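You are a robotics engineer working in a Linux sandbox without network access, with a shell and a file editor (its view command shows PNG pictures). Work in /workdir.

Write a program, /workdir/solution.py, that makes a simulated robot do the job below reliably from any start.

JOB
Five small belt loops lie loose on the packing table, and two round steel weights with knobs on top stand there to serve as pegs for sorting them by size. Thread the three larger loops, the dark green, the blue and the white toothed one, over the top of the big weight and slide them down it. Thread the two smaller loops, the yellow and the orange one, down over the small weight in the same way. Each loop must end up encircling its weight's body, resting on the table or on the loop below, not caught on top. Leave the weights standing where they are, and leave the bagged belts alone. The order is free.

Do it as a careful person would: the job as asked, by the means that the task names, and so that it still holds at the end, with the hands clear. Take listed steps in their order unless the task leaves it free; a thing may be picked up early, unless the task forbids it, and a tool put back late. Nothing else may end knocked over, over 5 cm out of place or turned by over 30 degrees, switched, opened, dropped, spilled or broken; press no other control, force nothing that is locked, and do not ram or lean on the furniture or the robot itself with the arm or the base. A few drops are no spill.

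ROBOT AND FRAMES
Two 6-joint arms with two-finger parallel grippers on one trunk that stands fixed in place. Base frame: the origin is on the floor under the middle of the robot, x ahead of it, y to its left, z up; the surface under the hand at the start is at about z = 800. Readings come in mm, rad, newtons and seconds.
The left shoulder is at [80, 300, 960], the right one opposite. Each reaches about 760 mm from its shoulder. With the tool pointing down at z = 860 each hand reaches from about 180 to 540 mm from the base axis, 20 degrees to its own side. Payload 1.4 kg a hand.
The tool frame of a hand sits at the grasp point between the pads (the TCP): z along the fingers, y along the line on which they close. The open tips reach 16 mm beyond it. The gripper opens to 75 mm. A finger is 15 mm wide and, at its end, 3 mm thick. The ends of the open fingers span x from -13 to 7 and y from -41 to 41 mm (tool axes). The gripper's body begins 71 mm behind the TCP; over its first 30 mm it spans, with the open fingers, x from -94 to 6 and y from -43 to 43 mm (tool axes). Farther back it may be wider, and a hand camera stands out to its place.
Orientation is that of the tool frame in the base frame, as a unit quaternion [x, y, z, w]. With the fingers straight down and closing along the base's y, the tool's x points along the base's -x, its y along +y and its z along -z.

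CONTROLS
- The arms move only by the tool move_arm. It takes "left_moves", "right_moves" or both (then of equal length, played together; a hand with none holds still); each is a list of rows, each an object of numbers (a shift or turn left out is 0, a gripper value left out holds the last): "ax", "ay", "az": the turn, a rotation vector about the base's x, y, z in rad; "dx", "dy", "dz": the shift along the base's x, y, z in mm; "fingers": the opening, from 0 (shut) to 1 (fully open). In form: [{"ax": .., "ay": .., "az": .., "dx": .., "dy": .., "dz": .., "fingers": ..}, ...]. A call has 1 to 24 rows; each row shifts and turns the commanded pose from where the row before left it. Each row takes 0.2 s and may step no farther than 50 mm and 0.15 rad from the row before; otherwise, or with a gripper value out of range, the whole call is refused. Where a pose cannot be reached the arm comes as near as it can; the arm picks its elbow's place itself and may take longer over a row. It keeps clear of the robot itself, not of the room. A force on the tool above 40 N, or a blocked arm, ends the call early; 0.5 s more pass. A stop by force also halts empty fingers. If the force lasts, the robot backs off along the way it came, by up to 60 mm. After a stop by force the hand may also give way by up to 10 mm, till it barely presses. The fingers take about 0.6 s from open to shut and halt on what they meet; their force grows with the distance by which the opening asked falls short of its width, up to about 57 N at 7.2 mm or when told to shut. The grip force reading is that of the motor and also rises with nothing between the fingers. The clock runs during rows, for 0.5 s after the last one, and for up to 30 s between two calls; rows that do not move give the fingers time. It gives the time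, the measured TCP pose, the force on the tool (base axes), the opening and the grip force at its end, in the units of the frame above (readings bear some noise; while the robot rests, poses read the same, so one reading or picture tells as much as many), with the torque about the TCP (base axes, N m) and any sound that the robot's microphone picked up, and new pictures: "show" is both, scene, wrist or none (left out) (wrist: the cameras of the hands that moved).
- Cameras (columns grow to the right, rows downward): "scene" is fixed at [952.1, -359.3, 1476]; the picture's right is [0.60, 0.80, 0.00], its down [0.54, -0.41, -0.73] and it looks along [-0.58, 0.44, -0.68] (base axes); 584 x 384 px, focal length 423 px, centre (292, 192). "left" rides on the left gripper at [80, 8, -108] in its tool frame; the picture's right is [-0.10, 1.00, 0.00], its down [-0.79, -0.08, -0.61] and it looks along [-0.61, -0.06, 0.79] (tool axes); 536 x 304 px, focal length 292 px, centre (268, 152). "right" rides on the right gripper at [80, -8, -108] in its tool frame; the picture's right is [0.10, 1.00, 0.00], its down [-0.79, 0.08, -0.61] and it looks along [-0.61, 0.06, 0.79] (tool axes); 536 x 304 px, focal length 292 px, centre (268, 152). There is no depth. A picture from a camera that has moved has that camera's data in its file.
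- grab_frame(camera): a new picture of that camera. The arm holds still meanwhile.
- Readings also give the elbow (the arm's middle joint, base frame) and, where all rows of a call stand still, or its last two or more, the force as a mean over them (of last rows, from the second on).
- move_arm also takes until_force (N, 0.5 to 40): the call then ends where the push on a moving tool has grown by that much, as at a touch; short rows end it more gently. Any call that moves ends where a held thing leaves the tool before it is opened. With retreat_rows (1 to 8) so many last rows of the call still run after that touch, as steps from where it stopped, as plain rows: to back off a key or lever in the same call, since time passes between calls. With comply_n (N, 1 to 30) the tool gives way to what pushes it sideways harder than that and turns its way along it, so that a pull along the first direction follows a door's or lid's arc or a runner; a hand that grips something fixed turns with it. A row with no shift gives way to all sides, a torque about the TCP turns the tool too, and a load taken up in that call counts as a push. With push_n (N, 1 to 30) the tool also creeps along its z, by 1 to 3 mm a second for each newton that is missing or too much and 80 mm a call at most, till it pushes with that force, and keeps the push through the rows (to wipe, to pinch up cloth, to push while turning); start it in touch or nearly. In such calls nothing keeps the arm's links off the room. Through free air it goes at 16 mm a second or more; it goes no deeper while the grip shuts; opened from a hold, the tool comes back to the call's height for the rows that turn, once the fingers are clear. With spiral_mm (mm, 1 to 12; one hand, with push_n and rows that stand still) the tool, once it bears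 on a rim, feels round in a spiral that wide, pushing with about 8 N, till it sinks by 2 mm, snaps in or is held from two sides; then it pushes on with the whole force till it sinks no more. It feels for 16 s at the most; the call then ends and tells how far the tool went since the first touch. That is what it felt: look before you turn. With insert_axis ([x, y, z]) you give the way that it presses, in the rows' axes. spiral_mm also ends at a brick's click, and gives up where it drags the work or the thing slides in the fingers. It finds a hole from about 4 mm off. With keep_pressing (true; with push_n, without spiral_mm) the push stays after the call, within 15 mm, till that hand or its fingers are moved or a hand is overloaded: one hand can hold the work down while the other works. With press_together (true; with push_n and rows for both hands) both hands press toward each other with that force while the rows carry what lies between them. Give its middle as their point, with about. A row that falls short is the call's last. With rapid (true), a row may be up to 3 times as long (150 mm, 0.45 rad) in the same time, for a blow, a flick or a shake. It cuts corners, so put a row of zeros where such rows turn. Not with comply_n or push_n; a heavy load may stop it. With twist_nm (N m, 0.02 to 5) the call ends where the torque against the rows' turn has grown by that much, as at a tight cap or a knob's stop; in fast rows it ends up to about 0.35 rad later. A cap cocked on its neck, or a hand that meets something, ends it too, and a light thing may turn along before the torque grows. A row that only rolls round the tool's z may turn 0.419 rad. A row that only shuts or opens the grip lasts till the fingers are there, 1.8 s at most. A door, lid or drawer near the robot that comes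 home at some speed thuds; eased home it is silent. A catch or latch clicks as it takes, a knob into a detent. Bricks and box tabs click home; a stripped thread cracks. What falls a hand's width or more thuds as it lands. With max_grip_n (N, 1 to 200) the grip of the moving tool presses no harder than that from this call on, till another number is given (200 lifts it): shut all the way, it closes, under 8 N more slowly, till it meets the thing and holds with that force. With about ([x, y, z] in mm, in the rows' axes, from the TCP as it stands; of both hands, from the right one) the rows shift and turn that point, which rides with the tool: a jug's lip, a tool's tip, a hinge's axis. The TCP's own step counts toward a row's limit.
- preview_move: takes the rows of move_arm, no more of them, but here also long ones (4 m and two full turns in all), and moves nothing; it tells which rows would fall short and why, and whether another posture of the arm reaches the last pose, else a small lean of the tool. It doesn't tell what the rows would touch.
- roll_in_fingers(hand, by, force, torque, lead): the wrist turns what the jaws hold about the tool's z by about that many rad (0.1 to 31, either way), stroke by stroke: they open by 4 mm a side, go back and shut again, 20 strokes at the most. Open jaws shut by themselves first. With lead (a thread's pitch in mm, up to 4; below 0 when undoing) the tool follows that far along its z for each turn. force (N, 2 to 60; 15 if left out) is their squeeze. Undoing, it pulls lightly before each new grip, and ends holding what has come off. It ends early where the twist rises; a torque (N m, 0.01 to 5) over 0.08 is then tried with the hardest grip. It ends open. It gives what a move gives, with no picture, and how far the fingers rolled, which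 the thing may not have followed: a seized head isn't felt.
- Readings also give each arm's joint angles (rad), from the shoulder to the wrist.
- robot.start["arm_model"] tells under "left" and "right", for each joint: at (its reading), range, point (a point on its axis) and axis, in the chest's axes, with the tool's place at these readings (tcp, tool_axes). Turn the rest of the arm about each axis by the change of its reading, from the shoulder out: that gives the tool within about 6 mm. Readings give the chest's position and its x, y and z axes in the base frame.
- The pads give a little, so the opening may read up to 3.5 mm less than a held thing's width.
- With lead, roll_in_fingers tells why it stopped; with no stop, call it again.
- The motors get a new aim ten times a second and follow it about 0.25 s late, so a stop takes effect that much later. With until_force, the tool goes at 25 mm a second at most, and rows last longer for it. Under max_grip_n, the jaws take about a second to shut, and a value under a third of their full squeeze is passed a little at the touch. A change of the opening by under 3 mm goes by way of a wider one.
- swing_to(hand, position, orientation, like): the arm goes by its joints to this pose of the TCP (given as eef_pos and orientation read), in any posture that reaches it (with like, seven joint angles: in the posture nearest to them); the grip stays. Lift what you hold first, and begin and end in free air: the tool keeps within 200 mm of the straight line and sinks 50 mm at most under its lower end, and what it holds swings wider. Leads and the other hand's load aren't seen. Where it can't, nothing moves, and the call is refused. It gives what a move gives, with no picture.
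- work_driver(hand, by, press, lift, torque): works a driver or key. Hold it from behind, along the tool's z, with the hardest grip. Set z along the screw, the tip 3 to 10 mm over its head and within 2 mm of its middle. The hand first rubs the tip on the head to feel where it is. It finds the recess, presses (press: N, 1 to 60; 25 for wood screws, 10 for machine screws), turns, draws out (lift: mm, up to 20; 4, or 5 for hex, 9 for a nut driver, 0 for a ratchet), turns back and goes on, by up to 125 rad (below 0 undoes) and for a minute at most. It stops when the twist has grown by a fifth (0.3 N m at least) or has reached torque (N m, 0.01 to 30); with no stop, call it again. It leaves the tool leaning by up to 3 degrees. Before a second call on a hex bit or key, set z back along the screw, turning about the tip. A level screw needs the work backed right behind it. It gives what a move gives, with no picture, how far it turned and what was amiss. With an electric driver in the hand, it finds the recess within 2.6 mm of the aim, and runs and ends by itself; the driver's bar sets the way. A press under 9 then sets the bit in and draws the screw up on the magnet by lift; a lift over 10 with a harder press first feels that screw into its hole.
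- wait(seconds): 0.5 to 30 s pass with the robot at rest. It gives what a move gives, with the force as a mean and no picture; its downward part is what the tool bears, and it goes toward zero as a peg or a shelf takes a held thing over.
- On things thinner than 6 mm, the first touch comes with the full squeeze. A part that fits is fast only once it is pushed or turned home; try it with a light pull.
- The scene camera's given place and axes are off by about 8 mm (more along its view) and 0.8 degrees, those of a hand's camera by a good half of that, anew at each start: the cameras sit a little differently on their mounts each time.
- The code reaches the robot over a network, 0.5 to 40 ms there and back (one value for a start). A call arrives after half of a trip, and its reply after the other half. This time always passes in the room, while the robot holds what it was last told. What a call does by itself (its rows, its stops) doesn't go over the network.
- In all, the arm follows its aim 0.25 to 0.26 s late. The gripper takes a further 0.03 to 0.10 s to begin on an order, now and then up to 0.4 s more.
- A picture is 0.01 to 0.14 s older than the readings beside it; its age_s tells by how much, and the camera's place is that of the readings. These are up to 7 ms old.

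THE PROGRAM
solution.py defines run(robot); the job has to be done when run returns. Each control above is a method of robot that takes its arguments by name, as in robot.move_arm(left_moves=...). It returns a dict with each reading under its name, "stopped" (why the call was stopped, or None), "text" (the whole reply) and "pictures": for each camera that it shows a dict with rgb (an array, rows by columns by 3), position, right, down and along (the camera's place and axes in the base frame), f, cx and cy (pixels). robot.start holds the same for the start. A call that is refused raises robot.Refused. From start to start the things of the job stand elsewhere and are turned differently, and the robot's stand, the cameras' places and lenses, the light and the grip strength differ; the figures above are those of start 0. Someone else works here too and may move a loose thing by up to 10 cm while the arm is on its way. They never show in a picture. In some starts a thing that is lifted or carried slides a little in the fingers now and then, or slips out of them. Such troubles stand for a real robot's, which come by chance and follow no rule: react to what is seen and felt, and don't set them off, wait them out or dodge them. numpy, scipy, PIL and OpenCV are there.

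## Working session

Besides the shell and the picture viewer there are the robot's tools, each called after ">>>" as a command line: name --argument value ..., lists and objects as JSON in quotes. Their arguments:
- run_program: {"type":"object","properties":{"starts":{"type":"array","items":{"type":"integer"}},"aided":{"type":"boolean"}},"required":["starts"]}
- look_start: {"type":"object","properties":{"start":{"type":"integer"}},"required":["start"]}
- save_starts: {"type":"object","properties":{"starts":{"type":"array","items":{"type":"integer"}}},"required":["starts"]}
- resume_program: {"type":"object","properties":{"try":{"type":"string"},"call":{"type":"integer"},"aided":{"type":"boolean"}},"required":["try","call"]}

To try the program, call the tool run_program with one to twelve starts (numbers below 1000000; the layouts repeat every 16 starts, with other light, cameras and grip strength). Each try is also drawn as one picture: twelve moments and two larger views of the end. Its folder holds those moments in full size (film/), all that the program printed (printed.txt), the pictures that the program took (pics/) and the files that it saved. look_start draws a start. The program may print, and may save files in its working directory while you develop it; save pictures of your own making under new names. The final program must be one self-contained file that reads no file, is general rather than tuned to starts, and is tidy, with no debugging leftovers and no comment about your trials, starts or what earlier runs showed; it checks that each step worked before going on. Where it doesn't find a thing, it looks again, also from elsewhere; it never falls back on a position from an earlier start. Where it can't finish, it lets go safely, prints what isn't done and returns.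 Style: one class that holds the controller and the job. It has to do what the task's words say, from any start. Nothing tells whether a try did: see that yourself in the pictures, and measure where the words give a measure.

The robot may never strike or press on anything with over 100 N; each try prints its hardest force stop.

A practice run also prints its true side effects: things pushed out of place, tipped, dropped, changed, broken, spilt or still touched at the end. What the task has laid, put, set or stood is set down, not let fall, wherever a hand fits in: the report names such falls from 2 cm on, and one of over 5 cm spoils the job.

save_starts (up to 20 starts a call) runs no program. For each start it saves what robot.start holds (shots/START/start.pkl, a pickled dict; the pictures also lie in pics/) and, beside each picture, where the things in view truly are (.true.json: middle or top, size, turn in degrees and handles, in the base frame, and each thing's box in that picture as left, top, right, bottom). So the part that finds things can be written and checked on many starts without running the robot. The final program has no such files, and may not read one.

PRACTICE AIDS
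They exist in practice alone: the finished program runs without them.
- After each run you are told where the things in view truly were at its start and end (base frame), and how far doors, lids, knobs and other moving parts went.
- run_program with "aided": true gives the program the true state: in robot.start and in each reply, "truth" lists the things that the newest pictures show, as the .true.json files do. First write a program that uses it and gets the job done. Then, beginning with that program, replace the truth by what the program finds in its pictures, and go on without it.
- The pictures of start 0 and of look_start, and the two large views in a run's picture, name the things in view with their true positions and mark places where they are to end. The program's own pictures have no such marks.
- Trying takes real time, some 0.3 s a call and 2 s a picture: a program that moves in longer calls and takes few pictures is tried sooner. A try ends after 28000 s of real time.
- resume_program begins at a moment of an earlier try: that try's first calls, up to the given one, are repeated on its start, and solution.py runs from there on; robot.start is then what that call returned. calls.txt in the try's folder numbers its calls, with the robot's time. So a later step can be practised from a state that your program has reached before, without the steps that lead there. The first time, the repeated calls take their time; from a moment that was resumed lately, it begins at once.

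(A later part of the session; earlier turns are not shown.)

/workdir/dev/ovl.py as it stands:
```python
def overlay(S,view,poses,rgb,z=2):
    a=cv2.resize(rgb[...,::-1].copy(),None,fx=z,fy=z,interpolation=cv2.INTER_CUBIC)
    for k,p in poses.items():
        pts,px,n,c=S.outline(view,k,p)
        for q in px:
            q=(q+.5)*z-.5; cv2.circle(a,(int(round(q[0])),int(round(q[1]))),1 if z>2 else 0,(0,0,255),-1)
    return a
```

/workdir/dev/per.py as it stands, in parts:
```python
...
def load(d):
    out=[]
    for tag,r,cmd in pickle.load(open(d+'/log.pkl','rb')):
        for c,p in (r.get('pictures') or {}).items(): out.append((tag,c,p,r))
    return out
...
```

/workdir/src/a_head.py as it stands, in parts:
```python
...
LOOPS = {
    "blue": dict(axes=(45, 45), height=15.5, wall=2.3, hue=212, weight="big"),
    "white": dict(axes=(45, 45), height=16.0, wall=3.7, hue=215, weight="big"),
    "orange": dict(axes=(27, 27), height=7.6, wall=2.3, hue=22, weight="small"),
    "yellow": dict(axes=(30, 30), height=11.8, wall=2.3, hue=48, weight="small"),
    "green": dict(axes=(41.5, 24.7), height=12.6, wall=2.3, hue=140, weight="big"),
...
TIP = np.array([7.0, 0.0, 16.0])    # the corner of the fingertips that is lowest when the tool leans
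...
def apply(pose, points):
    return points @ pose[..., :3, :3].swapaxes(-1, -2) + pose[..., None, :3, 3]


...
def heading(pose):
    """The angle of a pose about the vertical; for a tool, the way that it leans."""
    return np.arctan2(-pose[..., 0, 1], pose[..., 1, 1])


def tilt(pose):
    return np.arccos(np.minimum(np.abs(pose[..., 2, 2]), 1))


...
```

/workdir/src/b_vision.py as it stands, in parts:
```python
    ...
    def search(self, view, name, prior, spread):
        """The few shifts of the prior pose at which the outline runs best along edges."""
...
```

```bash
cd /workdir; for s in 1 2 3 4 9 10; do tail -1 runs/023_start$s/trace.txt | cut -c1-40; done; cat > dev/tr.sh <<'E'
#!/bin/bash
# tr.sh run start from to
awk -v a=${3:-0} -v b=${4:-9999} '$1>=a && $1<=b' /workdir/runs/$1_start$2/trace.txt | sed -e 's/  */ /g' -e 's/\[ /[/g' -e 's/ \]/]/g' | cut -c1-${5:-150}
E
chmod +x dev/tr.sh; dev/tr.sh 023 3 | grep -n "SETBACK\|CHOOSE" | head -8; dev/tr.sh 023 3 60 100 | grep -v "match"
```

```text
155 249.0 end real 514 leads {'left': [[
150 242.8 end real 532 leads {'left': [[
345 514.3 end real 1073 leads {'left': [
247 384.2 end real 881 leads {'left': [[
149 233.5 end real 502 leads {'left': [[
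145 234.2 end real 516 leads {'left': [[
12: 5 5.8 CHOOSE blue None right lean 24 nu 80 excess -2
17: 7 11.5 CHOOSE blue None right lean 24 nu 80 excess -1
53: 29 44.3 CHOOSE white None right lean 24 nu 60 excess -1
57: 31 48.0 CHOOSE white None right lean 24 nu 60 excess -6
94: 54 79.9 CHOOSE orange None left lean 0 nu 80 excess -22
100: 57 86.8 CHOOSE orange None left lean 0 nu 80 excess -50
105: 60 91.4 SETBACK the orange loop is not under the hand
106: 60 91.4 CHOOSE orange None left lean 0 nu 80 excess -50
 60 91.4 TRUTH orange [354.0, 241.0, 804.0] -> [411.0, 298.0, 804.0] tilt 0
 60 91.4 SETBACK the orange loop is not under the hand
 60 91.4 CHOOSE orange None left lean 0 nu 80 excess -50
 61 93.9 move l [370.5 269.2 902.1] lean 0 hd -10 miss [0.8 0.7 -0.5] rot 0.3 F [0.6, -0.3, -2.4] op 25.9 
 62 95.1 move l [343.6 248.5 902.] lean 0 hd -10 miss [0.5 0.1 -0.8] rot 0.4 F [4.1, -0.5, 1.0] op 74.9 
 63 95.8 discover v18 left orange [425.9 298.9 800.] [411.0, 298.0, 804.0]
 64 98.1 move l [402.9 298.9 902.] lean 0 hd -0 miss [-0.3 0.8 0.2] rot 0.5 F [-4.6, -0.4, -1.0] op 74.9 
 65 98.8 fix [20.3 2.4 -3.7] [-1.8 5.6 -0.]
 65 98.8 CHOOSE orange None left lean 0 nu 90 excess -50
 66 100.9 move l [426.9 273. 902.] lean 0 hd 0 miss [-0.3 1.2 -0.] rot 0.4 F [-4.4, 1.1, -0.3] op 26.4 
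 67 102.8 move l [426.9 273. 837.6] lean 0 hd 0 miss [-0. 0.3 -1.] rot 0.3 F [-0.3, 0.3, 2.0] op 26.4 
 68 103.6 fix [19.3 5.9 -3.8] [-2.1 5.7 -0.]
 69 104.7 move l [426.9 273. 837.6] lean 0 hd 0 miss [0. -0.2 -0.] rot 0.3 F [0.2, 0.9, 1.6] op 26.4 
 70 106.7 move l [426.9 273. 806.] lean 0 hd 0 miss [0.2 -0.7 -5.9] rot 0.2 F [-2.2, 0.7, 4.8] op 26.2 T
 71 107.6 move l [426.9 273. 811.5] lean 0 hd 0 miss [0.8 -0.7 -1.2] rot 0.1 F [-4.5, 1.2, 0.7] op 26.4 T
 72 108.7 grip 0.0 -> 6.0
 73 111.1 move l [426.4 273.8 902.1] lean 0 hd 0 miss [1.5 0.2 1.4] rot 0.2 F [0.8, 0.2, -2.7] op 6.0 
 74 112.7 move l [489.4 228.6 902.] lean 0 hd -15 miss [0.7 0.8 -0.5] rot 0.4 F [-6.4, 1.5, -1.4] op 6.0 
 75 113.4 rel seen [-9.3 71.4 73.4] true [-12. 71. 75.] tilt 2.4 2 fix [19.1 8.7 -4.9] [-1.9 5.9 -0.]
 75 113.4 DESCENT orange (array([-2. , -2. , 46.6]), 4.8) (array([-1. , -5. , 30.8]), 1.8) (array([-2., -5., 12.]), -6.4)
 76 115.3 move l [494. 157.6 903.2] lean 2 hd -20 miss [-1. 0.1 -0.8] rot 0.1 F [-5.7, 3.2, -1.1] op 6.0 
 77 117.1 move l [494. 157.6 859.7] lean 2 hd -20 miss [-0.1 0.3 1.6] rot 0.0 F [2.0, -0.5, 0.8] op 6.0 
 78 117.8 rel seen [-3.9 0.5 31.4] true [-4. 0. 31.] tilt 1.0 1 fix [17.5 11.4 -3.6] [-1.3 5.6 0.]
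 79 119.5 move l [494.3 157.8 859.4] lean 3 hd -20 miss [0.3 -1.9 1.7] rot 0.4 F [1.2, -1.0, -1.2] op 6.0 
 80 120.4 move l [494.3 157.8 859.4] lean 3 hd -20 miss [0.6 -0.4 0.] rot 0.2 F [5.5, -2.6, 0.1] op 6.0 
 81 121.8 move l [495.3 154.8 843.6] lean 3 hd -20 miss [0.8 -1.6 -0.5] rot 0.3 F [-0.8, 1.1, 0.8] op 6.0 
 82 122.5 rel seen [-1.1 -2.8 14.9] true [-1. -3. 16.] tilt 1.1 1 fix [18.3 12. -4.2] [-1. 5.6 0.]
 83 124.2 move l [495.4 154.7 844.3] lean 3 hd -20 miss [0.5 0. 1.8] rot 0.2 F [10.2, -3.0, 0.7] op 6.0 
 84 125.5 move l [494.4 154.7 825.5] lean 3 hd -20 miss [-1.5 0.8 -8.3] rot 0.5 F [7.0, -2.6, 7.1] op 5.8 T
 84 125.5 SETBACK the orange loop caught on the small weight
 85 127.5 move l [495.9 153.9 903.7] lean 3 hd -20 miss [0.4 -0.3 0.7] rot 0.2 F [-0.2, -0.2, -1.3] op 5.5 
 86 128.8 move l [489.4 228.6 902.] lean 0 hd -15 miss [0.7 -1.2 2.2] rot 0.1 F [4.8, -2.5, 0.1] op 5.5 
 87 129.6 rel seen [-11.2 64.6 72.7] true [-13. 65. 73.] tilt 6.9 7 fix [17.3 5.8 -5.5] [-1.3 5.8 0.]
 87 129.6 DESCENT orange (array([-2. , -2. , 46.6]), 4.9) (array([-2. , -5. , 30.8]), 0.8) (array([-2., -5., 12.]), -6.6)
 88 131.5 move l [494.8 158. 906.1] lean 7 hd -20 miss [-1.3 -0.8 0.8] rot 0.2 F [-6.1, 2.0, -1.2] op 5.5 
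 89 133.2 move l [494.8 158. 858.9] lean 7 hd -20 miss [-1.8 0.2 -2.5] rot 0.5 F [0.3, 1.0, 1.8] op 5.3 
 90 134.0 rel seen [-0. 3.1 34.3] true [0. 3. 34.] tilt 0.9 2 fix [17.8 11.1 -4.2] [-1.2 5.6 0.]
 91 135.7 move l [495. 157.9 859.3] lean 7 hd -20 miss [-0.4 -0.4 1.4] rot 0.4 F [5.2, -1.2, -0.3] op 5.3 
 92 136.4 rel seen [-2.5 -1.3 29.5] true [-2. -2. 28.] tilt 0.8 2 fix [16.7 11.3 -4.5] [-1.2 5.5 0.]
 93 138.3 move l [494.7 154.8 843.4] lean 7 hd -20 miss [0.3 -0.7 2.] rot 0.2 F [1.3, -0.1, 1.5] op 5.3 
 94 139.0 rel seen [-1. -4.3 12.] true [-1. -4. 13.] tilt 0.6 1 fix [18.1 11.4 -5.5] [-1. 5.5 0.]
 95 140.9 move l [494.7 155. 825.1] lean 8 hd -20 miss [-3.2 0.4 -7.7] rot 0.8 F [-0.7, 0.1, 4.6] op 5.0 T
 95 140.9 SETBACK the orange loop caught on the small weight
 96 143.0 move l [497.9 154.6 905.3] lean 8 hd -20 miss [0.6 -0.7 3.] rot 0.2 F [0.4, -0.2, -1.7] op 4.8 
 97 144.4 move l [478.2 231.7 902.6] lean 6 hd -15 miss [-0.1 -1.2 1.2] rot 0.2 F [5.3, -1.2, 1.1] op 4.8 
 98 145.2 rel seen [-22.3 68. 75.5] true [-23. 68. 75.] tilt 7.8 8 fix [16.9 5.6 -6.] [-1.3 5.6 0.]
 98 145.2 DESCENT orange (array([-2. , -2. , 46.6]), 5.0) (array([-2. , -5. , 30.8]), 1.2) (array([-4., -4., 12.]), -7.0)
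 99 147.4 move l [495.4 158.1 907.] lean 13 hd -20 miss [2.6 -1. 1.2] rot 0.4 F [-5.2, 2.8, -1.2] op 4.6 
100 149.2 move l [495.4 158.1 858.9] lean 13 hd -20 miss [-0.1 -0.3 -2.5] rot 0.3 F [0.0, 0.6, 1.7] op 4.6 
```

```bash
cd /workdir; dev/tr.sh 023 3 | grep "CHOOSE green" | head -2; n=$(dev/tr.sh 023 3 | grep -m1 "CHOOSE green" | awk '{print $1}'); dev/tr.sh 023 3 $((n+5)) $((n+36)) | grep -v "match.*big"
```

```text
194 297.6 CHOOSE green None right lean 24 nu 30 excess 21
197 304.6 CHOOSE green None right lean 24 nu 30 excess 1
199 308.9 move r [600.5 -278.3 844.1] lean 24 hd -22 miss [-0.3 0.7 -1.1] rot 0.3 F [1.9, 1.2, 1.4] op 26.4 
200 309.7 match v56 green 0.86 [-5.2 -3.1 1.1] [-0.6 1. -0.7] n 112 sp 7.3
200 309.7 fix [18.1 9.8 -6.4] [2.2 0.7 0.]
201 311.3 move r [600.1 -278.2 844.1] lean 24 hd -23 miss [-0.6 -0.2 -1.7] rot 0.1 F [6.8, -0.1, -1.3] op 26.4 
202 313.5 move r [600.1 -278.2 807.5] lean 24 hd -23 miss [-0.3 -0.3 -5.2] rot 0.4 F [1.3, 1.3, 4.3] op 26.4 T
203 314.4 move r [600.1 -278.2 817.3] lean 24 hd -23 miss [1.6 -0.8 2.4] rot 0.1 F [-0.5, 0.3, -2.8] op 26.4 T
204 315.4 move r [600.1 -278.2 817.3] lean 24 hd -23 miss [1.7 0.6 2.4] rot 0.2 F [1.6, 0.0, 0.1] op 26.4 
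205 316.4 move r [600.1 -278.2 817.3] lean 24 hd -23 miss [1.6 -0.8 2.7] rot 0.2 F [0.0, 0.1, 0.6] op 26.4 
206 317.3 move r [600.1 -278.2 817.3] lean 24 hd -23 miss [1.9 0.3 2.7] rot 0.2 F [-5.3, -0.6, -0.7] op 26.4 
207 318.3 move r [600.1 -278.2 817.3] lean 24 hd -23 miss [1.2 -0.3 1.6] rot 0.1 F [-9.5, -0.6, -1.3] op 26.4 
208 319.4 grip 0.0 -> 1.4
209 321.7 move r [599.7 -278.3 908.1] lean 24 hd -23 miss [-1.1 0.1 -2.4] rot 0.5 F [-3.1, -0.4, 1.1] op 1.4 
210 324.5 move r [475.6 -56.2 908.1] lean 24 hd 25 miss [0. -1.3 0.2] rot 0.3 F [-1.6, -1.8, 0.6] op 1.4 
211 325.2 match v57 green 0.84 [-0.7 -8.6 7.3] [-0.5 0.8 4.9] n 81 sp 4.0
211 325.2 rel seen [-110.7 28.5 63.6] true [-111. 33. 65.] tilt 2.2 3 fix [13. 4.4 -9.3] [1.9 1.8 -0.]
211 325.2 DESCENT green (array([7., -8., 74.]), 2.3) (array([7. , -8. , 52.1]), 2.3) (array([7. , -8. , 44.1]), 2.3)
212 327.7 move r [579.2 -104.1 903.6] lean 25 hd 5 miss [0.2 -2.5 -1.3] rot 0.4 F [-6.9, -2.2, -1.7] op 1.4 
213 328.9 move r [579.2 -104.1 888.9] lean 25 hd 5 miss [0.1 -0.8 1.5] rot 0.3 F [5.5, 3.4, 0.3] op 1.4 
214 329.6 match v58 green 0.83 [-0.1 -0.8 0.4] [0.1 0.2 0.5] n 80 sp 4.0
214 329.6 rel seen [9. -1.2 45.5] true [8. -2. 46.] tilt 0.2 0 fix [15.5 11.1 -9.7] [2.1 1.7 0.]
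215 331.1 move r [579.1 -103.4 888.6] lean 25 hd 5 miss [1.2 0.2 3.5] rot 0.4 F [6.8, 3.0, 1.0] op 1.4 
216 331.8 match v59 green 0.81 [-0. 0.3 -0.] [0.1 -0. 0.4] n 80 sp 4.0
216 331.8 rel seen [6. -8. 43.7] true [5. -8. 44.] tilt 0.2 1 fix [15.8 11.1 -9.8] [2.1 1.6 0.]
217 333.9 move r [578.9 -103.7 866.8] lean 25 hd 4 miss [0.7 -0.2 -10.] rot 0.4 F [5.5, 1.3, 6.2] op 1.7 
217 333.9 SETBACK the green loop caught on the big weight
218 335.3 move r [578.3 -103.6 903.6] lean 25 hd 4 miss [0. 0.5 1.] rot 0.4 F [-6.0, -2.2, -1.2] op 1.4 
219 337.1 move r [475.6 -56.2 903.5] lean 24 hd 25 miss [-0. -0.2 -0.] rot 0.2 F [5.3, 3.4, 1.0] op 1.4 
220 337.8 match v60 green 0.85 [-0.1 -0.2 -0.3] [-0.2 -0.2 -0.9] n 81 sp 4.0
220 337.8 rel seen [-107.6 25.9 62.] true [-108. 30. 63.] tilt 1.3 2 fix [13.6 4.6 -9.8] [1.8 1.8 -0.]
220 337.8 DESCENT green (array([7., -8., 74.]), 2.3) (array([7. , -8. , 52.1]), 2.3) (array([7. , -8. , 44.1]), 2.3)
221 340.1 move r [579.5 -103.4 903.6] lean 25 hd 5 miss [-0. -1.3 -0.7] rot 0.3 F [-8.5, -3.2, -2.6] op 1.4 
222 341.2 move r [579.5 -103.4 888.8] lean 25 hd 5 miss [0.5 -0.8 4.6] rot 0.2 F [8.0, 4.2, 0.1] op 1.4 
223 342.0 match v61 green 0.83 [-0.2 0.2 0.2] [0.1 0.3 0.6] n 80 sp 4.0
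223 342.0 rel seen [8.6 -1. 43.2] true [8. -2. 44.] tilt 0.4 0 fix [15.7 10.7 -9.7] [2.1 1.8 0.]
224 343.7 move r [579.3 -103.8 888.7] lean 25 hd 4 miss [-0.3 -0.7 1.] rot 0.1 F [7.1, 3.1, 0.8] op 1.4 
225 344.5 match v62 green 0.84 [0.2 -0.1 -0.4] [0. 0. 0.] n 80 sp 4.0
225 344.5 rel seen [7.7 -7. 46.1] true [7. -8. 47.] tilt 0.2 0 fix [16. 11.1 -9.4] [2.1 1.6 0.]
226 346.5 move r [579.2 -103.6 867.2] lean 25 hd 4 miss [-0.4 -0.9 -10.9] rot 1.0 F [1.4, 0.8, 6.8] op 1.4 
226 346.5 SETBACK the green loop caught on the big weight
227 347.9 move r [579.6 -102.8 904.] lean 26 hd 5 miss [0.4 0.3 0.6] rot 0.2 F [-1.1, -0.2, 0.8] op 1.4 
228 349.6 move r [475.6 -56.2 903.5] lean 24 hd 25 miss [0.3 1.7 0.] rot 0.4 F [4.8, 3.3, 1.1] op 1.4 
229 350.4 match v63 green 0.86 [-0.3 0.2 0.5] [-0.1 -0.3 -0.8] n 81 sp 4.0
229 350.4 rel seen [-108.5 23.9 62.2] true [-108. 28. 63.] tilt 1.1 2 fix [13.4 4.2 -9.4] [2. 1.9 -0.]
229 350.4 DESCENT green (array([7., -8., 74.]), 2.3) (array([7. , -8. , 52.1]), 2.3) (array([7. , -8. , 44.1]), 2.3)
230 352.5 move r [579.8 -103.8 903.7] lean 25 hd 5 miss [-0.4 2.4 1.5] rot 0.1 F [-7.4, -3.5, -2.0] op 1.4 
```

```bash
cd /workdir; n=$(dev/tr.sh 023 10 | grep -m1 "CHOOSE green" | awk '{print $1}'); dev/tr.sh 023 10 $((n)) $((n+45)) | grep -v "match"
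```

```text
118 174.6 TRUTH yellow [587.0, 179.0, 818.0] -> [587.0, 179.0, 814.0] tilt 4
118 174.6 fix [-7.7 15.3 -0.4] [2.8 0.2 0.]
118 174.6 CHOOSE green None right lean 47 nu 30 excess 55
119 174.6 CHOOSE green [445. -115. 803.] right lean 47 nu 90 excess 68
120 179.1 move l [300. 380. 950.] lean 0 hd 17 miss [-1.6 0.3 -0.3] rot 0.3 F [3.6, 0.9, 1.1] op 74.8 
121 182.4 move r [578.1 -152.5 903.4] lean 30 hd 16 miss [0.9 -0.9 -5.4] rot 0.0 F [5.2, 0.9, 3.1] op 74.5 
122 183.2 fix [-20.7 26. 12.5] [-0.3 -3.3 0.1]
122 183.2 CHOOSE green None right lean 44 nu 30 excess 40
123 186.8 move r [613.2 -122.6 902.4] lean 44 hd 50 miss [3.7 0.1 2.] rot 0.8 F [-3.0, -0.3, 0.8] op 25.8 
124 188.6 move r [613.2 -122.6 842.9] lean 44 hd 50 miss [0.9 0.2 -1.5] rot 0.3 F [-2.0, 0.6, 0.5] op 25.8 
125 189.3 fix [-18.8 26.1 11.6] [0.6 -5.2 0.1]
126 191.8 move r [613. -123.9 806.4] lean 44 hd 52 miss [-2.8 -2. -11.1] rot 1.6 F [-7.9, -0.4, 3.5] op 25.8 T
127 192.9 move r [613. -123.9 822.] lean 44 hd 52 miss [-0.3 -0.7 1.2] rot 0.3 F [-13.3, -2.3, 1.6] op 25.8 T
128 194.0 grip 0.0 -> 1.4
129 196.3 move r [614.3 -122.6 907.] lean 44 hd 52 miss [-1.1 -2.1 14.] rot 1.0 F [2.4, 0.3, 1.0] op 1.4 
130 197.5 move r [615.4 -120.5 908.1] lean 44 hd 52 miss [-1.5 0.3 -1.1] rot 1.0 F [11.1, 1.4, 1.0] op 1.4 
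131 199.5 move r [490.9 -147.6 907.] lean 44 hd 25 miss [1.9 -1.6 -6.4] rot 1.3 F [-6.6, -1.7, -0.8] op 1.4 
132 200.2 discover v37 right big [884.2 171. 800.] [581.0, -89.0, 833.0]
133 206.3 move r [814.1 79.1 906.3] lean 47 hd 30 miss [82.9 37.1 -4.7] rot 37.6 F [11.4, 4.4, -2.1] op 1.4 
133 206.3 SETBACK the right hand did not get where it was sent
134 208.2 move r [731.2 42.1 975.1] lean 84 hd 26 miss [3.2 1.1 3.5] rot 2.6 F [2.4, 0.9, -2.5] op 1.4 
135 210.8 move r [814.1 79.1 906.3] lean 47 hd 30 miss [83.3 38. -0.8] rot 37.5 F [5.9, 1.9, -1.2] op 1.4 
135 210.8 SETBACK the right hand did not get where it was sent
136 212.9 move r [730.8 41.2 974.8] lean 84 hd 26 miss [1.7 2.6 0.1] rot 2.3 F [12.1, 5.1, -1.8] op 1.4 
137 215.5 move r [814.1 79.1 906.3] lean 47 hd 30 miss [85.6 35.8 4.4] rot 36.6 F [-4.6, -2.0, -1.8] op 1.4 
137 215.5 SETBACK the right hand did not get where it was sent
138 215.5 TRUTH white [575.0, -86.0, 808.0] -> [574.0, -88.0, 808.0] tilt 0
138 215.5 TRUTH blue [576.0, -85.0, 824.0] -> [574.0, -90.0, 824.0] tilt 0
139 217.6 move r [728.5 43.4 973.2] lean 83 hd 26 miss [2.2 1.2 1.8] rot 2.8 F [2.6, 0.9, -2.0] op 1.4 
140 220.9 move r [372. 160.9 905.7] lean 44 hd 23 miss [7.4 7.7 7.4] rot 1.5 F [-5.1, -8.8, -1.9] op 1.4 
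141 222.9 move r [372. 160.9 834.7] lean 44 hd 23 miss [-1.1 -4.9 -5.5] rot 0.4 F [-0.7, 0.3, 1.2] op 1.4 
142 224.6 move r [372. 160.9 812.7] lean 44 hd 23 miss [-2.2 -6. -14.3] rot 1.4 F [0.1, 0.7, 3.8] op 1.4 T
143 225.7 grip 6.4 -> 6.7
144 227.9 move r [374.2 167.1 903.3] lean 46 hd 23 miss [0.8 1.9 5.5] rot 0.7 F [-0.1, 0.2, -3.0] op 6.7 
144 227.9 SETBACK the green loop or its goal is out of reach
144 227.9 SETBACK the green loop or its goal is out of reach
144 227.9 SETBACK the green loop or its goal is out of reach
144 227.9 SETBACK the green loop or its goal is out of reach
145 234.2 move r [300. -380. 950.] lean 0 hd -17 miss [3.9 -1.2 2.5] rot 0.5 F [-3.3, 1.4, -1.3] op 6.7 
145 234.2 end real 516 leads {'left': [[0.0, 18.0, -2.0, 11.0, 7.0, 2.0], [-4.0, -11.0, -17.0, -2.0, -7.0, -5.0]], 'right': [[3.0, 11.0, -6.0, 9.0, 4.
```

```bash
cd /workdir; dev/tr.sh 023 10 131 133; cat dev/vw.py; ls runs/023_start3/pics | grep png | sed -n '55,66p'
```

```text
131 199.5 move r [490.9 -147.6 907.] lean 44 hd 25 miss [1.9 -1.6 -6.4] rot 1.3 F [-6.6, -1.7, -0.8] op 1.4 
132 200.2 match v37 green 0.74 [-5.2 4.8 1.4] [-0.5 -0.1 7.1] n 77 sp 4.0
132 200.2 match v37 big 0.27 [-0.9 -0.5 -1.3] [-0.2 0. 0.] n 190 sp 13.6
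132 200.2 discover v37 right big [884.2 171. 800.] [581.0, -89.0, 833.0]
133 206.3 move r [814.1 79.1 906.3] lean 47 hd 30 miss [82.9 37.1 -4.7] rot 37.6 F [11.4, 4.4, -2.1] op 1.4 
133 206.3 SETBACK the right hand did not get where it was sent
import sys,pickle
sys.path.insert(0,'.'); exec(''.join(open('src/%s.py'%n).read() for n in ('a_head','b_vision'))+open('dev/ovl.py').read())
V=pickle.load(open(glob_dir+'/views.pkl','rb')) if 0 else None
import glob
d=glob.glob('runs/%s*'%sys.argv[1])[0]; V=pickle.load(open(d+'/views.pkl','rb')); ims=[]
z=2 if len(sys.argv)<=4 else 1.4
for n in sys.argv[2:]:
    e=V[int(n)-1]; S=LoopSorter.__new__(LoopSorter); S.opening=lambda h:e['opening']; S.tool=S.measured=lambda h:np.eye(4)
    v=S.view(e['pic'],e['hand']); a=cv2.resize(e['pic']['rgb'][...,::-1].copy(),None,fx=z,fy=z,interpolation=cv2.INTER_CUBIC)
    best={}
    for m in e['matches']:
        if m['name'] not in best or m['share']>best[m['name']]['share']: best[m['name']]=m
    for m in best.values():
        v['pose']=m['cam']; v['tool']=m['tool']; S.place=m['place']
        for q in S.outline(v,m['name'],m['pose'])[1]:
            q=(q+.5)*z-.5; cv2.circle(a,(int(round(q[0])),int(round(q[1]))),1,(0,0,255) if m['share']>.42 else (255,0,255),-1)
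    cv2.putText(a,'v'+n+' '+' '.join('%s %.2f'%(k,m['share']) for k,m in best.items()),(4,a.shape[0]-8),0,.5,(0,255,255),1); ims.append(a)
H=max(a.shape[0] for a in ims); W=max(a.shape[1] for a in ims)
ims=[np.pad(a,((0,H-a.shape[0]),(0,W-a.shape[1]),(0,0))) for a in ims]
c=1 if z==2 else 2
while len(ims)%c: ims.append(ims[0]*0)
cv2.imwrite('view/s.png',np.vstack([np.hstack(ims[i:i+c]) for i in range(0,len(ims),c)]))
222_left.png
225_left.png
229_left.png
232_right.png
236_right.png
248_right.png
251_right.png
253_right.png
257_right.png
260_right.png
263_right.png
267_right.png
```

```bash
cd /workdir; sed -i "s#^d=glob.glob('runs/%s\*'%sys.argv\[1\])\[0\]#d=sorted(glob.glob('runs/%s'%sys.argv[1].replace(':','_start') if ':' in sys.argv[1] else 'runs/%s*'%sys.argv[1]))[0]#" dev/vw.py; python3 dev/vw.py 023:10 37; cp view/s.png view/a.png; python3 dev/vw.py 023:3 59; python3 -c "
import cv2,numpy as np
cv2.imwrite('view/s.png',np.vstack([cv2.imread('view/a.png'),cv2.imread('view/s.png')]))"
```

```text
(no output)
```

View /workdir/view/s.png

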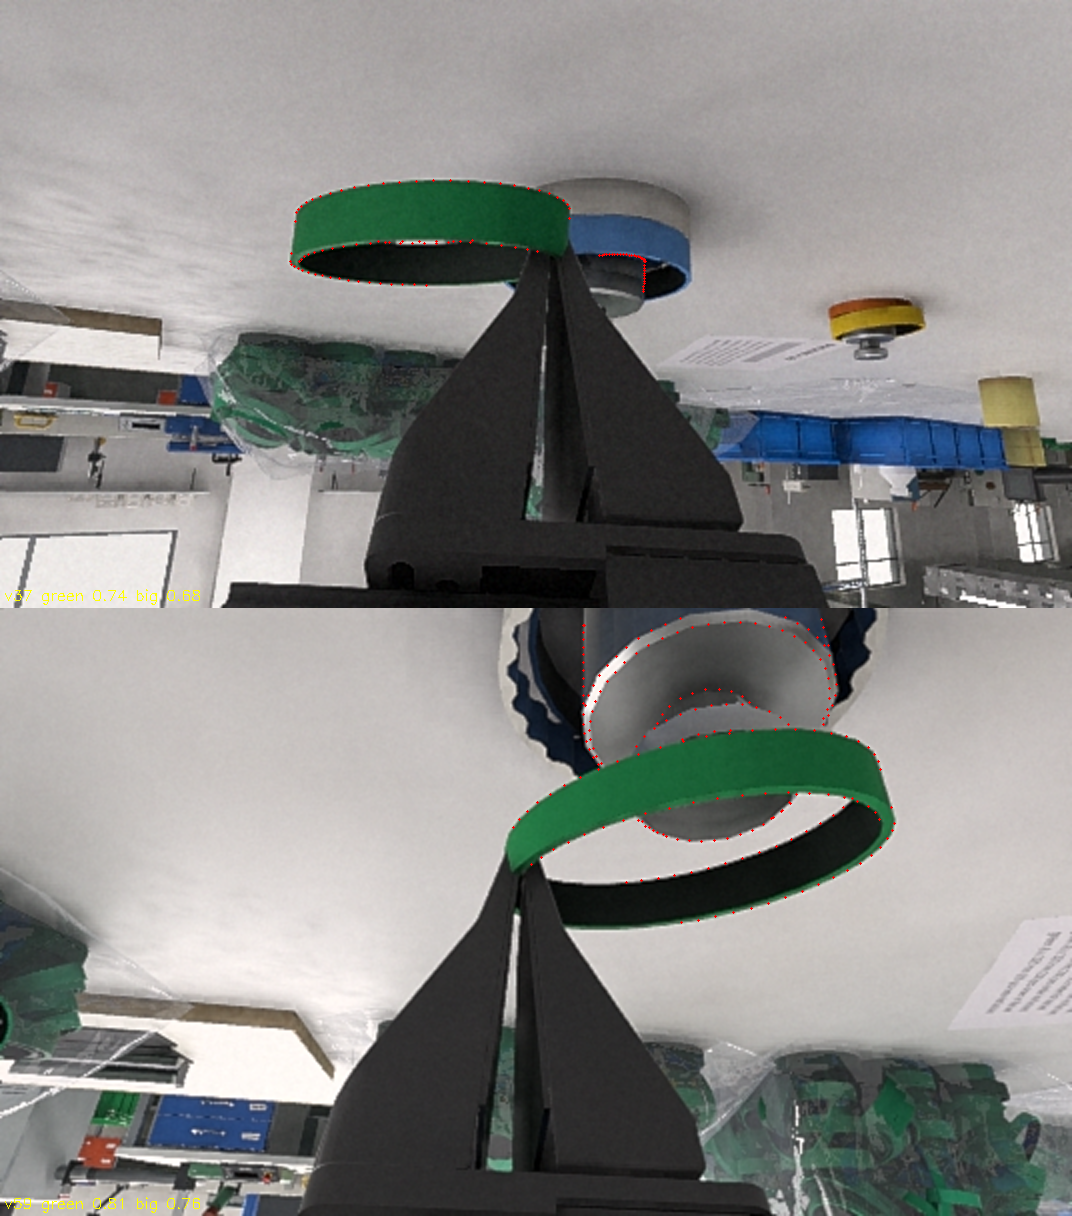

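```bash
cd /workdir; cat > dev/att.py <<'E'
import sys,re,glob
run,name=sys.argv[1:3]
for d in sorted(glob.glob('runs/%s_*'%run)):
    on=False; out=[]
    for l in open(d+'/trace.txt'):
        l=re.sub(r' +',' ',l).replace('[ ','[').replace(' ]',']')
        if 'DESCENT' in l:
            on=name in l
            if on: out.append('\n'+d[5:]+' '+l.split()[0]+' plan '+''.join(re.findall(r'\[[^]]*\]\), [-\d.]+',l)[-1:]))
        elif on:
            if 'rel seen' in l: out.append('t'+re.search(r'true (\[[^]]*\])',l)[1].replace('.',''))
            elif ' move ' in l:
                m=[round(float(x)) for x in re.search(r'miss \[([^]]*)\]',l)[1].split()]; out.append('m%d,%d,%d'%tuple(m)); last=l
            elif 'SETBACK' in l or ' grip ' in l:
                out.append(('XX ' if 'SETB' in l else 'OK ')+re.search(r'lean \d+',last)[0]+' '+re.search(r'op [\d.]+',last)[0]); on=False
    print(*out,end='')
print()
E
python3 dev/att.py 023 green | grep -v "start3 2[3-9]\|start3 3"; python3 dev/att.py 023 orange | grep -v "start3 [1-3][0-9][0-9]"; python3 dev/att.py 023 yellow
```

```text
023_start1 134 plan [2. , -3. , 44.1]), 3.2 m2,2,6 m0,-2,-4 t[-3 -8 52] m0,2,5 m1,2,0 m1,0,-1 t[2 -5 50] m3,2,9 m-2,-2,-5 m0,-1,-3 m0,1,8 t[0 -2 18] m2,-1,4 m-1,0,0 m0,-1,-4 t[3 -4 18] OK lean 30 op 1.3
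023_start2 136 plan [-1. , -2. , 44.1]), 3.6 m1,2,1 m-2,4,1 m0,1,2 t[-3 -2 47] m0,1,1 t[-2 -2 26] m0,1,2 m-2,-2,-5 t[0 -2 20] OK lean 25 op 1.4
023_start3 211 plan [7. , -8. , 44.1]), 2.3 m0,-2,-1 m0,-1,2 t[8 -2 46] m1,0,4 t[5 -8 44] m1,0,-10 XX lean 25 op 1.7 
023_start3 220 plan [7. , -8. , 44.1]), 2.3 m0,-1,-1 m0,-1,5 t[8 -2 44] m0,-1,1 t[7 -8 47] m0,-1,-11 XX lean 25 op 1.4 
023_start3 229 plan [7. , -8. , 44.1]), 2.3 m0,2,2 m0,0,0 t[9 -4 48] m0,0,3 t[5 -7 45] m0,0,-1 m1,-1,-8 XX lean 25 op 1.7 
023_start4 219 plan [-5. , 1. , 44.1]), 3.3 m1,0,0 m0,0,0 t[3 -1 48] m1,2,8 m-1,1,-1 t[-3 1 46] m-1,0,0 m-4,-2,-12 XX lean 47 op 1.2 
023_start4 230 plan [-5. , 1. , 44.1]), 3.3 m0,-1,1 m0,1,2 t[2 -2 46] m-1,1,1 m0,0,1 t[-2 0 44] m0,1,2 m1,1,1 t[-4 1 25] m1,1,0 m0,0,-5 t[-4 2 18] OK lean 47 op 1.2
023_start9 123 plan [0. , -1. , 44.1]), 3.5 m0,1,0 m-1,0,1 t[-2 2 47] m0,0,3 t[-1 -1 43] m0,0,-2 m-2,-1,-10 XX lean 40 op 1.4 
023_start9 133 plan [0. , -2. , 44.1]), 3.4 m0,0,0 m0,0,3 t[-2 1 45] m1,0,1 t[-1 -2 46] m1,0,3 t[-2 -3 23] m2,1,4 m0,0,0 m-1,0,-4 t[1 -1 18] OK lean 41 op 1.2

023_start1 65 plan [-2., 5., 12.]), 0.9 m-2,0,-1 m1,1,2 t[1 -2 26] m0,-1,-2 t[2 1 15] m0,1,2 t[-2 3 -6] OK lean 20 op 5.1
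023_start10 68 plan [1., 5., 12.]), 0.4 m2,0,0 m2,-2,9 t[-5 0 20] m0,1,-2 m0,1,-1 t[1 1 14] m2,1,0 m0,0,1 m-1,2,-13 XX lean 18 op 1.4 
023_start10 80 plan [-2., 5., 12.]), 0.4 m0,-1,-1 m0,0,0 t[-2 -2 30] m1,0,-3 m2,0,2 t[-1 2 14] m2,1,2 m1,1,0 m0,1,0 t[-1 4 -5] OK lean 18 op 1.2
023_start2 65 plan [-2., 4., 12.]), 3.1 m1,1,-1 m1,1,-1 t[-3 -5 32] m1,0,1 m-1,0,0 t[-2 2 22] m-1,2,-8 XX lean 3 op 6.7 
023_start2 75 plan [-2., 4., 11.]), 3.3 m2,0,1 m-2,1,0 t[1 -5 36] m0,0,1 t[-5 0 37] m0,0,2 t[-4 0 20] m-2,2,-9 XX lean 4 op 6.7 
023_start2 86 plan [-1., 4., 11.]), 3.4 m1,0,1 m0,0,2 t[-2 -3 33] m0,-1,-2 m0,0,0 t[-2 2 19] m-1,0,0 t[-2 3 -2] OK lean 4 op 6.7
023_start3 75 plan [-2., -5., 12.]), -6.4 m-1,0,-1 m0,0,2 t[-4 0 31] m0,-2,2 m1,0,0 m1,-2,0 t[-1 -3 16] m0,0,2 m-2,1,-8 XX lean 3 op 5.8 
023_start3 87 plan [-2., -5., 12.]), -6.6 m-1,-1,1 m-2,0,-2 t[0 3 34] m0,0,1 t[-2 -2 28] m0,-1,2 t[-1 -4 13] m-3,0,-8 XX lean 8 op 5.0 
023_start3 98 plan [-4., -4., 12.]), -7.0 m3,-1,1 m0,0,-2 t[-1 3 33] m1,-1,1 t[-3 -1 27] m0,0,0 m-1,0,-1 t[0 -5 16] m0,1,-1 m-4,1,-9 XX lean 14 op 4.3 
023_start4 66 plan [0., 5., 12.]), -0.9 m-1,0,-1 m0,0,2 t[5 -3 28] m2,1,4 m0,0,-2 t[3 3 17] m-1,1,-11 XX lean 23 op 1.4 
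023_start4 76 plan [0., 5., 12.]), -1.5 m0,1,0 m0,0,-2 t[6 -3 32] m0,1,2 t[1 0 27] m0,1,-2 t[4 3 17] m1,-1,1 m-2,6,-9 XX lean 23 op 1.7 
023_start4 88 plan [2., 5., 12.]), -1.4 m0,0,2 m0,0,1 t[5 -4 28] m0,1,5 t[0 -1 25] m1,1,3 m1,1,3 t[1 3 12] m-1,2,-14 XX lean 24 op 1.4 
023_start4 116 plan [-2., 5., 12.]), -0.7 m0,0,-1 m1,-1,3 t[2 1 26] m0,0,0 m1,0,1 t[0 3 14] m-2,1,0 m-1,0,0 m-3,1,-12 XX lean 18 op 1.7 
023_start4 128 plan [-2., 5., 12.]), -1.4 m0,-1,-1 m0,1,-1 t[5 -2 30] m5,-1,4 m-3,0,-3 m-1,0,-1 t[1 1 31] m0,0,0 t[0 2 16] m0,0,-1 m-3,2,-11 XX lean 18 op 1.7 
023_start4 142 plan [-2., 5., 12.]), -0.9 m1,0,0 m-1,0,-2 t[7 -3 31] m0,0,2 t[1 1 27] m-1,0,-2 t[2 4 17] m-3,1,-14 XX lean 18 op 1.7 
023_start4 169 plan [-2., -5., 12.]), -3.3 m1,0,-1 m1,0,1 t[-3 0 29] m1,0,2 m0,0,1 t[-1 -4 12] m0,-1,1 t[0 -4 -5] OK lean 15 op 6.0
023_start9 68 plan [-2., 5., 12.]), -1.1 m1,0,1 m0,0,0 t[1 1 31] m0,0,1 t[1 4 14] m-5,2,-12 XX lean 31 op 1.4 
023_start9 77 plan [-2., 5., 12.]), -1.7 m1,0,0 m0,1,0 t[3 1 31] m-1,0,-4 t[0 2 18] m0,1,1 t[0 2 -4] OK lean 30 op 1.4

023_start1 90 plan [-5. , -5. , 10.6]), 3.7 m1,-1,0 m1,0,2 t[-2 2 34] m2,0,0 t[-2 -3 17] m1,0,1 t[-5 -5 -4] OK lean 23 op 1.3
023_start10 105 plan [-2. , 7. , 11.6]), 3.1 m-1,-2,1 m0,0,0 t[-3 2 35] m2,1,-1 t[-4 2 20] m3,0,1 m0,1,0 m0,1,-1 t[-3 6 -1] OK lean 29 op 4.3
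023_start2 112 plan [-2. , 3. , 10.6]), 7.0 m0,0,0 m1,0,1 m-1,0,0 t[-1 -2 35] m-1,-1,0 t[1 1 17] m-1,-1,0 t[0 4 -2] OK lean 8 op 1.7
023_start3 183 plan [2., 7., 5.]), 3.4 m-1,0,0 m1,0,5 t[-2 0 32] m1,0,1 t[-1 2 19] m0,1,-3 t[2 6 -4] OK lean 1 op 1.4
023_start4 193 plan [-2. , 7. , 10.6]), 3.0 m-1,-1,2 m-1,1,2 t[2 0 32] m1,0,1 t[-2 3 16] m1,0,0 m0,0,-1 t[-1 7 -1] OK lean 20 op 4.3
023_start9 100 plan [-2. , 7. , 10.6]), 3.2 m1,-1,-2 m0,1,0 t[0 1 34] m-1,0,-1 t[-2 2 20] m1,1,2 t[-4 6 -4] OK lean 29 op 2.4
```

```bash
cd /workdir; cat > dev/hex.py <<'E'
import sys,pickle,glob
exec(open('src/a_head.py').read())
np.set_printoptions(precision=1,suppress=True)
rows=[]
for d in sorted(glob.glob('runs/02[23]_*')):
    V=pickle.load(open(d+'/views.pkl','rb')); last=None
    for e in V:
        if e['hand'] and e['held'] and e['held']!=last:
            k=e['held']; m=[m for m in e['matches'] if m['name']==k]
            m=max(m,key=lambda m:m['share']); T=m['tool']; g=inv(m['pose'])@T
            pad=apply(g,np.array([[1,0,12.]]))[0]; tip=apply(g,TIP[None])[0]
            yaw=e['truth'][k]['yaw']; hd=np.degrees(heading(T))
            n=g[:3,1]*[1,1,0]; n/=norm(n); r=pad@n
            rows.append((k,d[5:],e['hand'][0],e['opening'],(hd-yaw)%60,abs(r)-LOOPS[k]['axes'][0]+1.15,np.sign(r),tip[2],np.degrees(tilt(g))))
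        if e['hand']: last=e['held']
for r in sorted(rows,key=lambda r:(r[0],r[4])):
    if r[0]!='green': print('%7s %12s %s op %.1f  ang %2.0f  radial %+5.1f side %+d tipz %+5.1f lean %2.0f'%r)
E
python3 dev/hex.py
```

```text
   blue   023_start2 r op 1.4  ang  0  radial  -6.6 side +1 tipz  +6.0 lean 30
   blue   022_start0 r op 1.2  ang  2  radial  -4.3 side +1 tipz  +6.7 lean 40
   blue   023_start9 r op 4.6  ang 11  radial  -1.6 side -1 tipz  +2.5 lean 35
   blue   023_start3 r op 4.3  ang 51  radial  -7.4 side -1 tipz  +0.8 lean 24
   blue  023_start10 r op 1.7  ang 58  radial  -8.2 side +1 tipz  +3.8 lean 35
   blue   023_start4 l op 1.2  ang 58  radial  -6.1 side +1 tipz  +6.3 lean 24
   blue   023_start1 r op 1.3  ang 59  radial  -5.7 side -1 tipz  +3.1 lean 36
 orange  023_start10 l op 1.2  ang  2  radial  -6.4 side +1 tipz  +1.3 lean 18
 orange   023_start3 l op 6.0  ang 17  radial  -5.9 side -1 tipz  -3.0 lean  2
 orange   022_start0 l op 5.3  ang 18  radial  +1.9 side +1 tipz  -1.5 lean 19
 orange   023_start1 l op 5.1  ang 19  radial  -1.7 side +1 tipz  +0.8 lean 20
 orange   023_start4 l op 6.0  ang 24  radial  -1.8 side -1 tipz  -2.7 lean 15
 orange   023_start2 l op 6.7  ang 29  radial  +2.1 side +1 tipz  +5.0 lean  2
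 orange   023_start3 l op 6.5  ang 35  radial  -6.0 side -1 tipz  -4.0 lean  5
 orange   023_start4 l op 1.4  ang 58  radial  -3.4 side +1 tipz  -4.2 lean 18
 orange   023_start4 l op 1.2  ang 58  radial  -3.8 side +1 tipz  -3.0 lean 23
 orange   023_start9 l op 1.4  ang 59  radial  -5.1 side +1 tipz  -2.3 lean 30
  white   022_start0 l op 2.4  ang  0  radial -11.0 side -1 tipz  +5.3 lean 13
  white   023_start9 r op 2.2  ang  1  radial  -8.7 side +1 tipz  +3.1 lean 35
  white   023_start2 r op 2.2  ang  1  radial  -5.9 side -1 tipz  +5.4 lean 30
  white   023_start3 r op 2.2  ang  2  radial -10.3 side -1 tipz  +2.9 lean 24
  white  023_start10 r op 2.3  ang 58  radial  -8.7 side +1 tipz  +7.2 lean 33
  white   023_start4 l op 2.2  ang 59  radial  -1.8 side +1 tipz  +7.2 lean 22
  white   023_start1 r op 2.2  ang 59  radial  -7.3 side +1 tipz  +5.0 lean 35
 yellow   022_start0 l op 1.2  ang  0  radial  +0.3 side +1 tipz  +1.7 lean 24
 yellow   023_start9 l op 2.9  ang  4  radial  -5.8 side +1 tipz  +2.6 lean 30
 yellow   023_start4 l op 4.3  ang 10  radial  -2.5 side +1 tipz  +1.4 lean 20
 yellow  023_start10 l op 4.3  ang 51  radial  -5.6 side +1 tipz  +2.6 lean 29
 yellow   023_start2 l op 1.7  ang 58  radial  +1.2 side +1 tipz +12.9 lean  7
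 yellow   023_start3 l op 1.4  ang 59  radial  +0.5 side +1 tipz  +1.9 lean  1
 yellow   023_start1 l op 1.3  ang 60  radial  -5.2 side -1 tipz  +5.8 lean 23
```

```bash
cd /workdir; python3 dev/att.py 023 blue; python3 dev/att.py 023 white; cat > dev/hex2.py <<'E'
import sys,pickle,glob
exec(open('src/a_head.py').read())
np.set_printoptions(precision=1,suppress=True)
for d in sorted(glob.glob('runs/02[23]_*')):
    V=pickle.load(open(d+'/views.pkl','rb')); last=None
    for e in V:
        if e['hand'] and e['held']=='green' and e['held']!=last:
            k=e['held']; m=[m for m in e['matches'] if m['name']==k]
            m=max(m,key=lambda m:m['share']); T=m['tool']; g=inv(m['pose'])@T
            pad=apply(g,np.array([[1,0,12.]]))[0]; tip=apply(g,TIP[None])[0]
            n=g[:3,1]*[1,1,0]; n/=norm(n); r=pad@n
            print(d[5:],'op',e['opening'],'normal %.1f'%np.degrees(np.arccos(abs(n[0]))),'r %.1f'%abs(r),'pad',pad,'tipz %.1f'%tip[2])
        if e['hand']: last=e['held']
E
python3 dev/hex2.py
```

```text
023_start1 17 plan [-3., -11., 12.]), -0.3 m-1,0,-1 m-1,-2,1 t[-1 0 47] m0,2,3 t[-1 -6 20] m-1,-3,-1 t[-2 -8 -11] OK lean 36 op 1.3
023_start10 40 plan [-8., 6., 24.]), 3.4 m-1,1,3 m-1,1,-2 t[2 -5 50] m-1,0,-1 m-1,-1,-3 t[-3 3 28] m-3,1,-6 t[-6 4 6] OK lean 35 op 1.7
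023_start2 17 plan [-10., 6., 12.]), 1.9 m0,0,2 m0,0,1 t[-1 -4 46] m0,-1,3 t[-3 1 22] m-3,1,-2 t[-7 3 -10] OK lean 30 op 1.4
023_start3 17 plan [-4., -10., 12.]), -3.4 m-1,-1,0 m-1,-1,-3 t[3 5 52] m-1,-1,1 m1,1,4 t[-1 -8 20] m-2,-3,-4 t[-1 -7 0] OK lean 24 op 4.3
023_start4 18 plan [3., 11., 12.]), 2.3 m0,0,2 m0,0,-2 t[2 -1 51] m-1,0,1 t[0 4 24] m0,5,1 t[1 7 -12] OK lean 25 op 1.2
023_start9 19 plan [-3., -11., 12.]), 1.8 m0,0,1 m1,1,4 t[-5 1 43] m0,0,-3 m1,0,2 t[-3 -4 22] m0,-3,-2 t[-3 -7 -9] OK lean 35 op 4.3

023_start1 40 plan [-5. , 7. , 18.5]), 3.7 m2,-1,-1 m0,0,-1 t[2 -4 49] m0,1,0 m0,0,3 t[-2 -1 21] m0,2,3 t[-6 4 -8] OK lean 35 op 2.2
023_start10 17 plan [-9., 5., 12.]), 1.9 m1,3,0 m1,2,1 t[2 -2 46] m1,2,1 t[-3 1 23] m-3,2,1 t[-6 3 -13] OK lean 33 op 2.3
023_start2 41 plan [2. , -8. , 18.5]), 4.1 m-3,-1,-2 m1,0,4 t[-5 4 44] m-1,-1,0 m1,-1,1 t[0 -1 25] m-1,-3,-3 t[2 -6 -2] OK lean 30 op 2.2
023_start3 42 plan [3. , -9. , 27.5]), 2.8 m-2,2,1 m0,0,-2 t[1 2 51] m2,0,1 m0,0,1 t[1 -3 24] m2,-2,1 t[0 -7 1] OK lean 24 op 2.2
023_start4 43 plan [0. , 8. , 18.5]), 4.4 m0,0,2 m1,0,3 t[-4 4 51] m1,-1,3 t[-3 7 24] m1,-2,4 m0,1,1 t[-2 6 -6] OK lean 23 op 2.2
023_start9 44 plan [-7. , 6. , 24.5]), 3.0 m0,1,-1 m2,0,5 t[-3 -3 44] m2,1,7 t[-6 0 17] m0,0,0 m-2,2,1 t[-5 4 -2] OK lean 35 op 2.2
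022_start0 op 1.4 normal 35.2 r 31.1 pad [-33.7  -6.2  11.5] tipz 5.2
023_start1 op 1.3 normal 34.9 r 33.9 pad [38.4 -4.2  7.7] tipz 1.3
023_start10 op 1.4 normal 37.1 r 30.2 pad [-30.2  10.3  10.4] tipz 3.4
023_start2 op 1.4 normal 34.7 r 33.8 pad [-33.6 -10.8   9.6] tipz 3.5
023_start3 op 1.4 normal 34.9 r 29.4 pad [-33.7   3.    3.6] tipz -2.5
023_start3 op 1.4 normal 34.4 r 29.5 pad [-33.3   3.5   4.3] tipz -1.7
023_start3 op 1.4 normal 34.8 r 29.7 pad [-33.1   4.3   4.6] tipz -1.4
023_start4 op 1.2 normal 38.5 r 29.9 pad [-34.    5.2   7.1] tipz 0.0
023_start9 op 1.2 normal 35.9 r 34.9 pad [-34.5 -11.8   9.7] tipz 2.8
```

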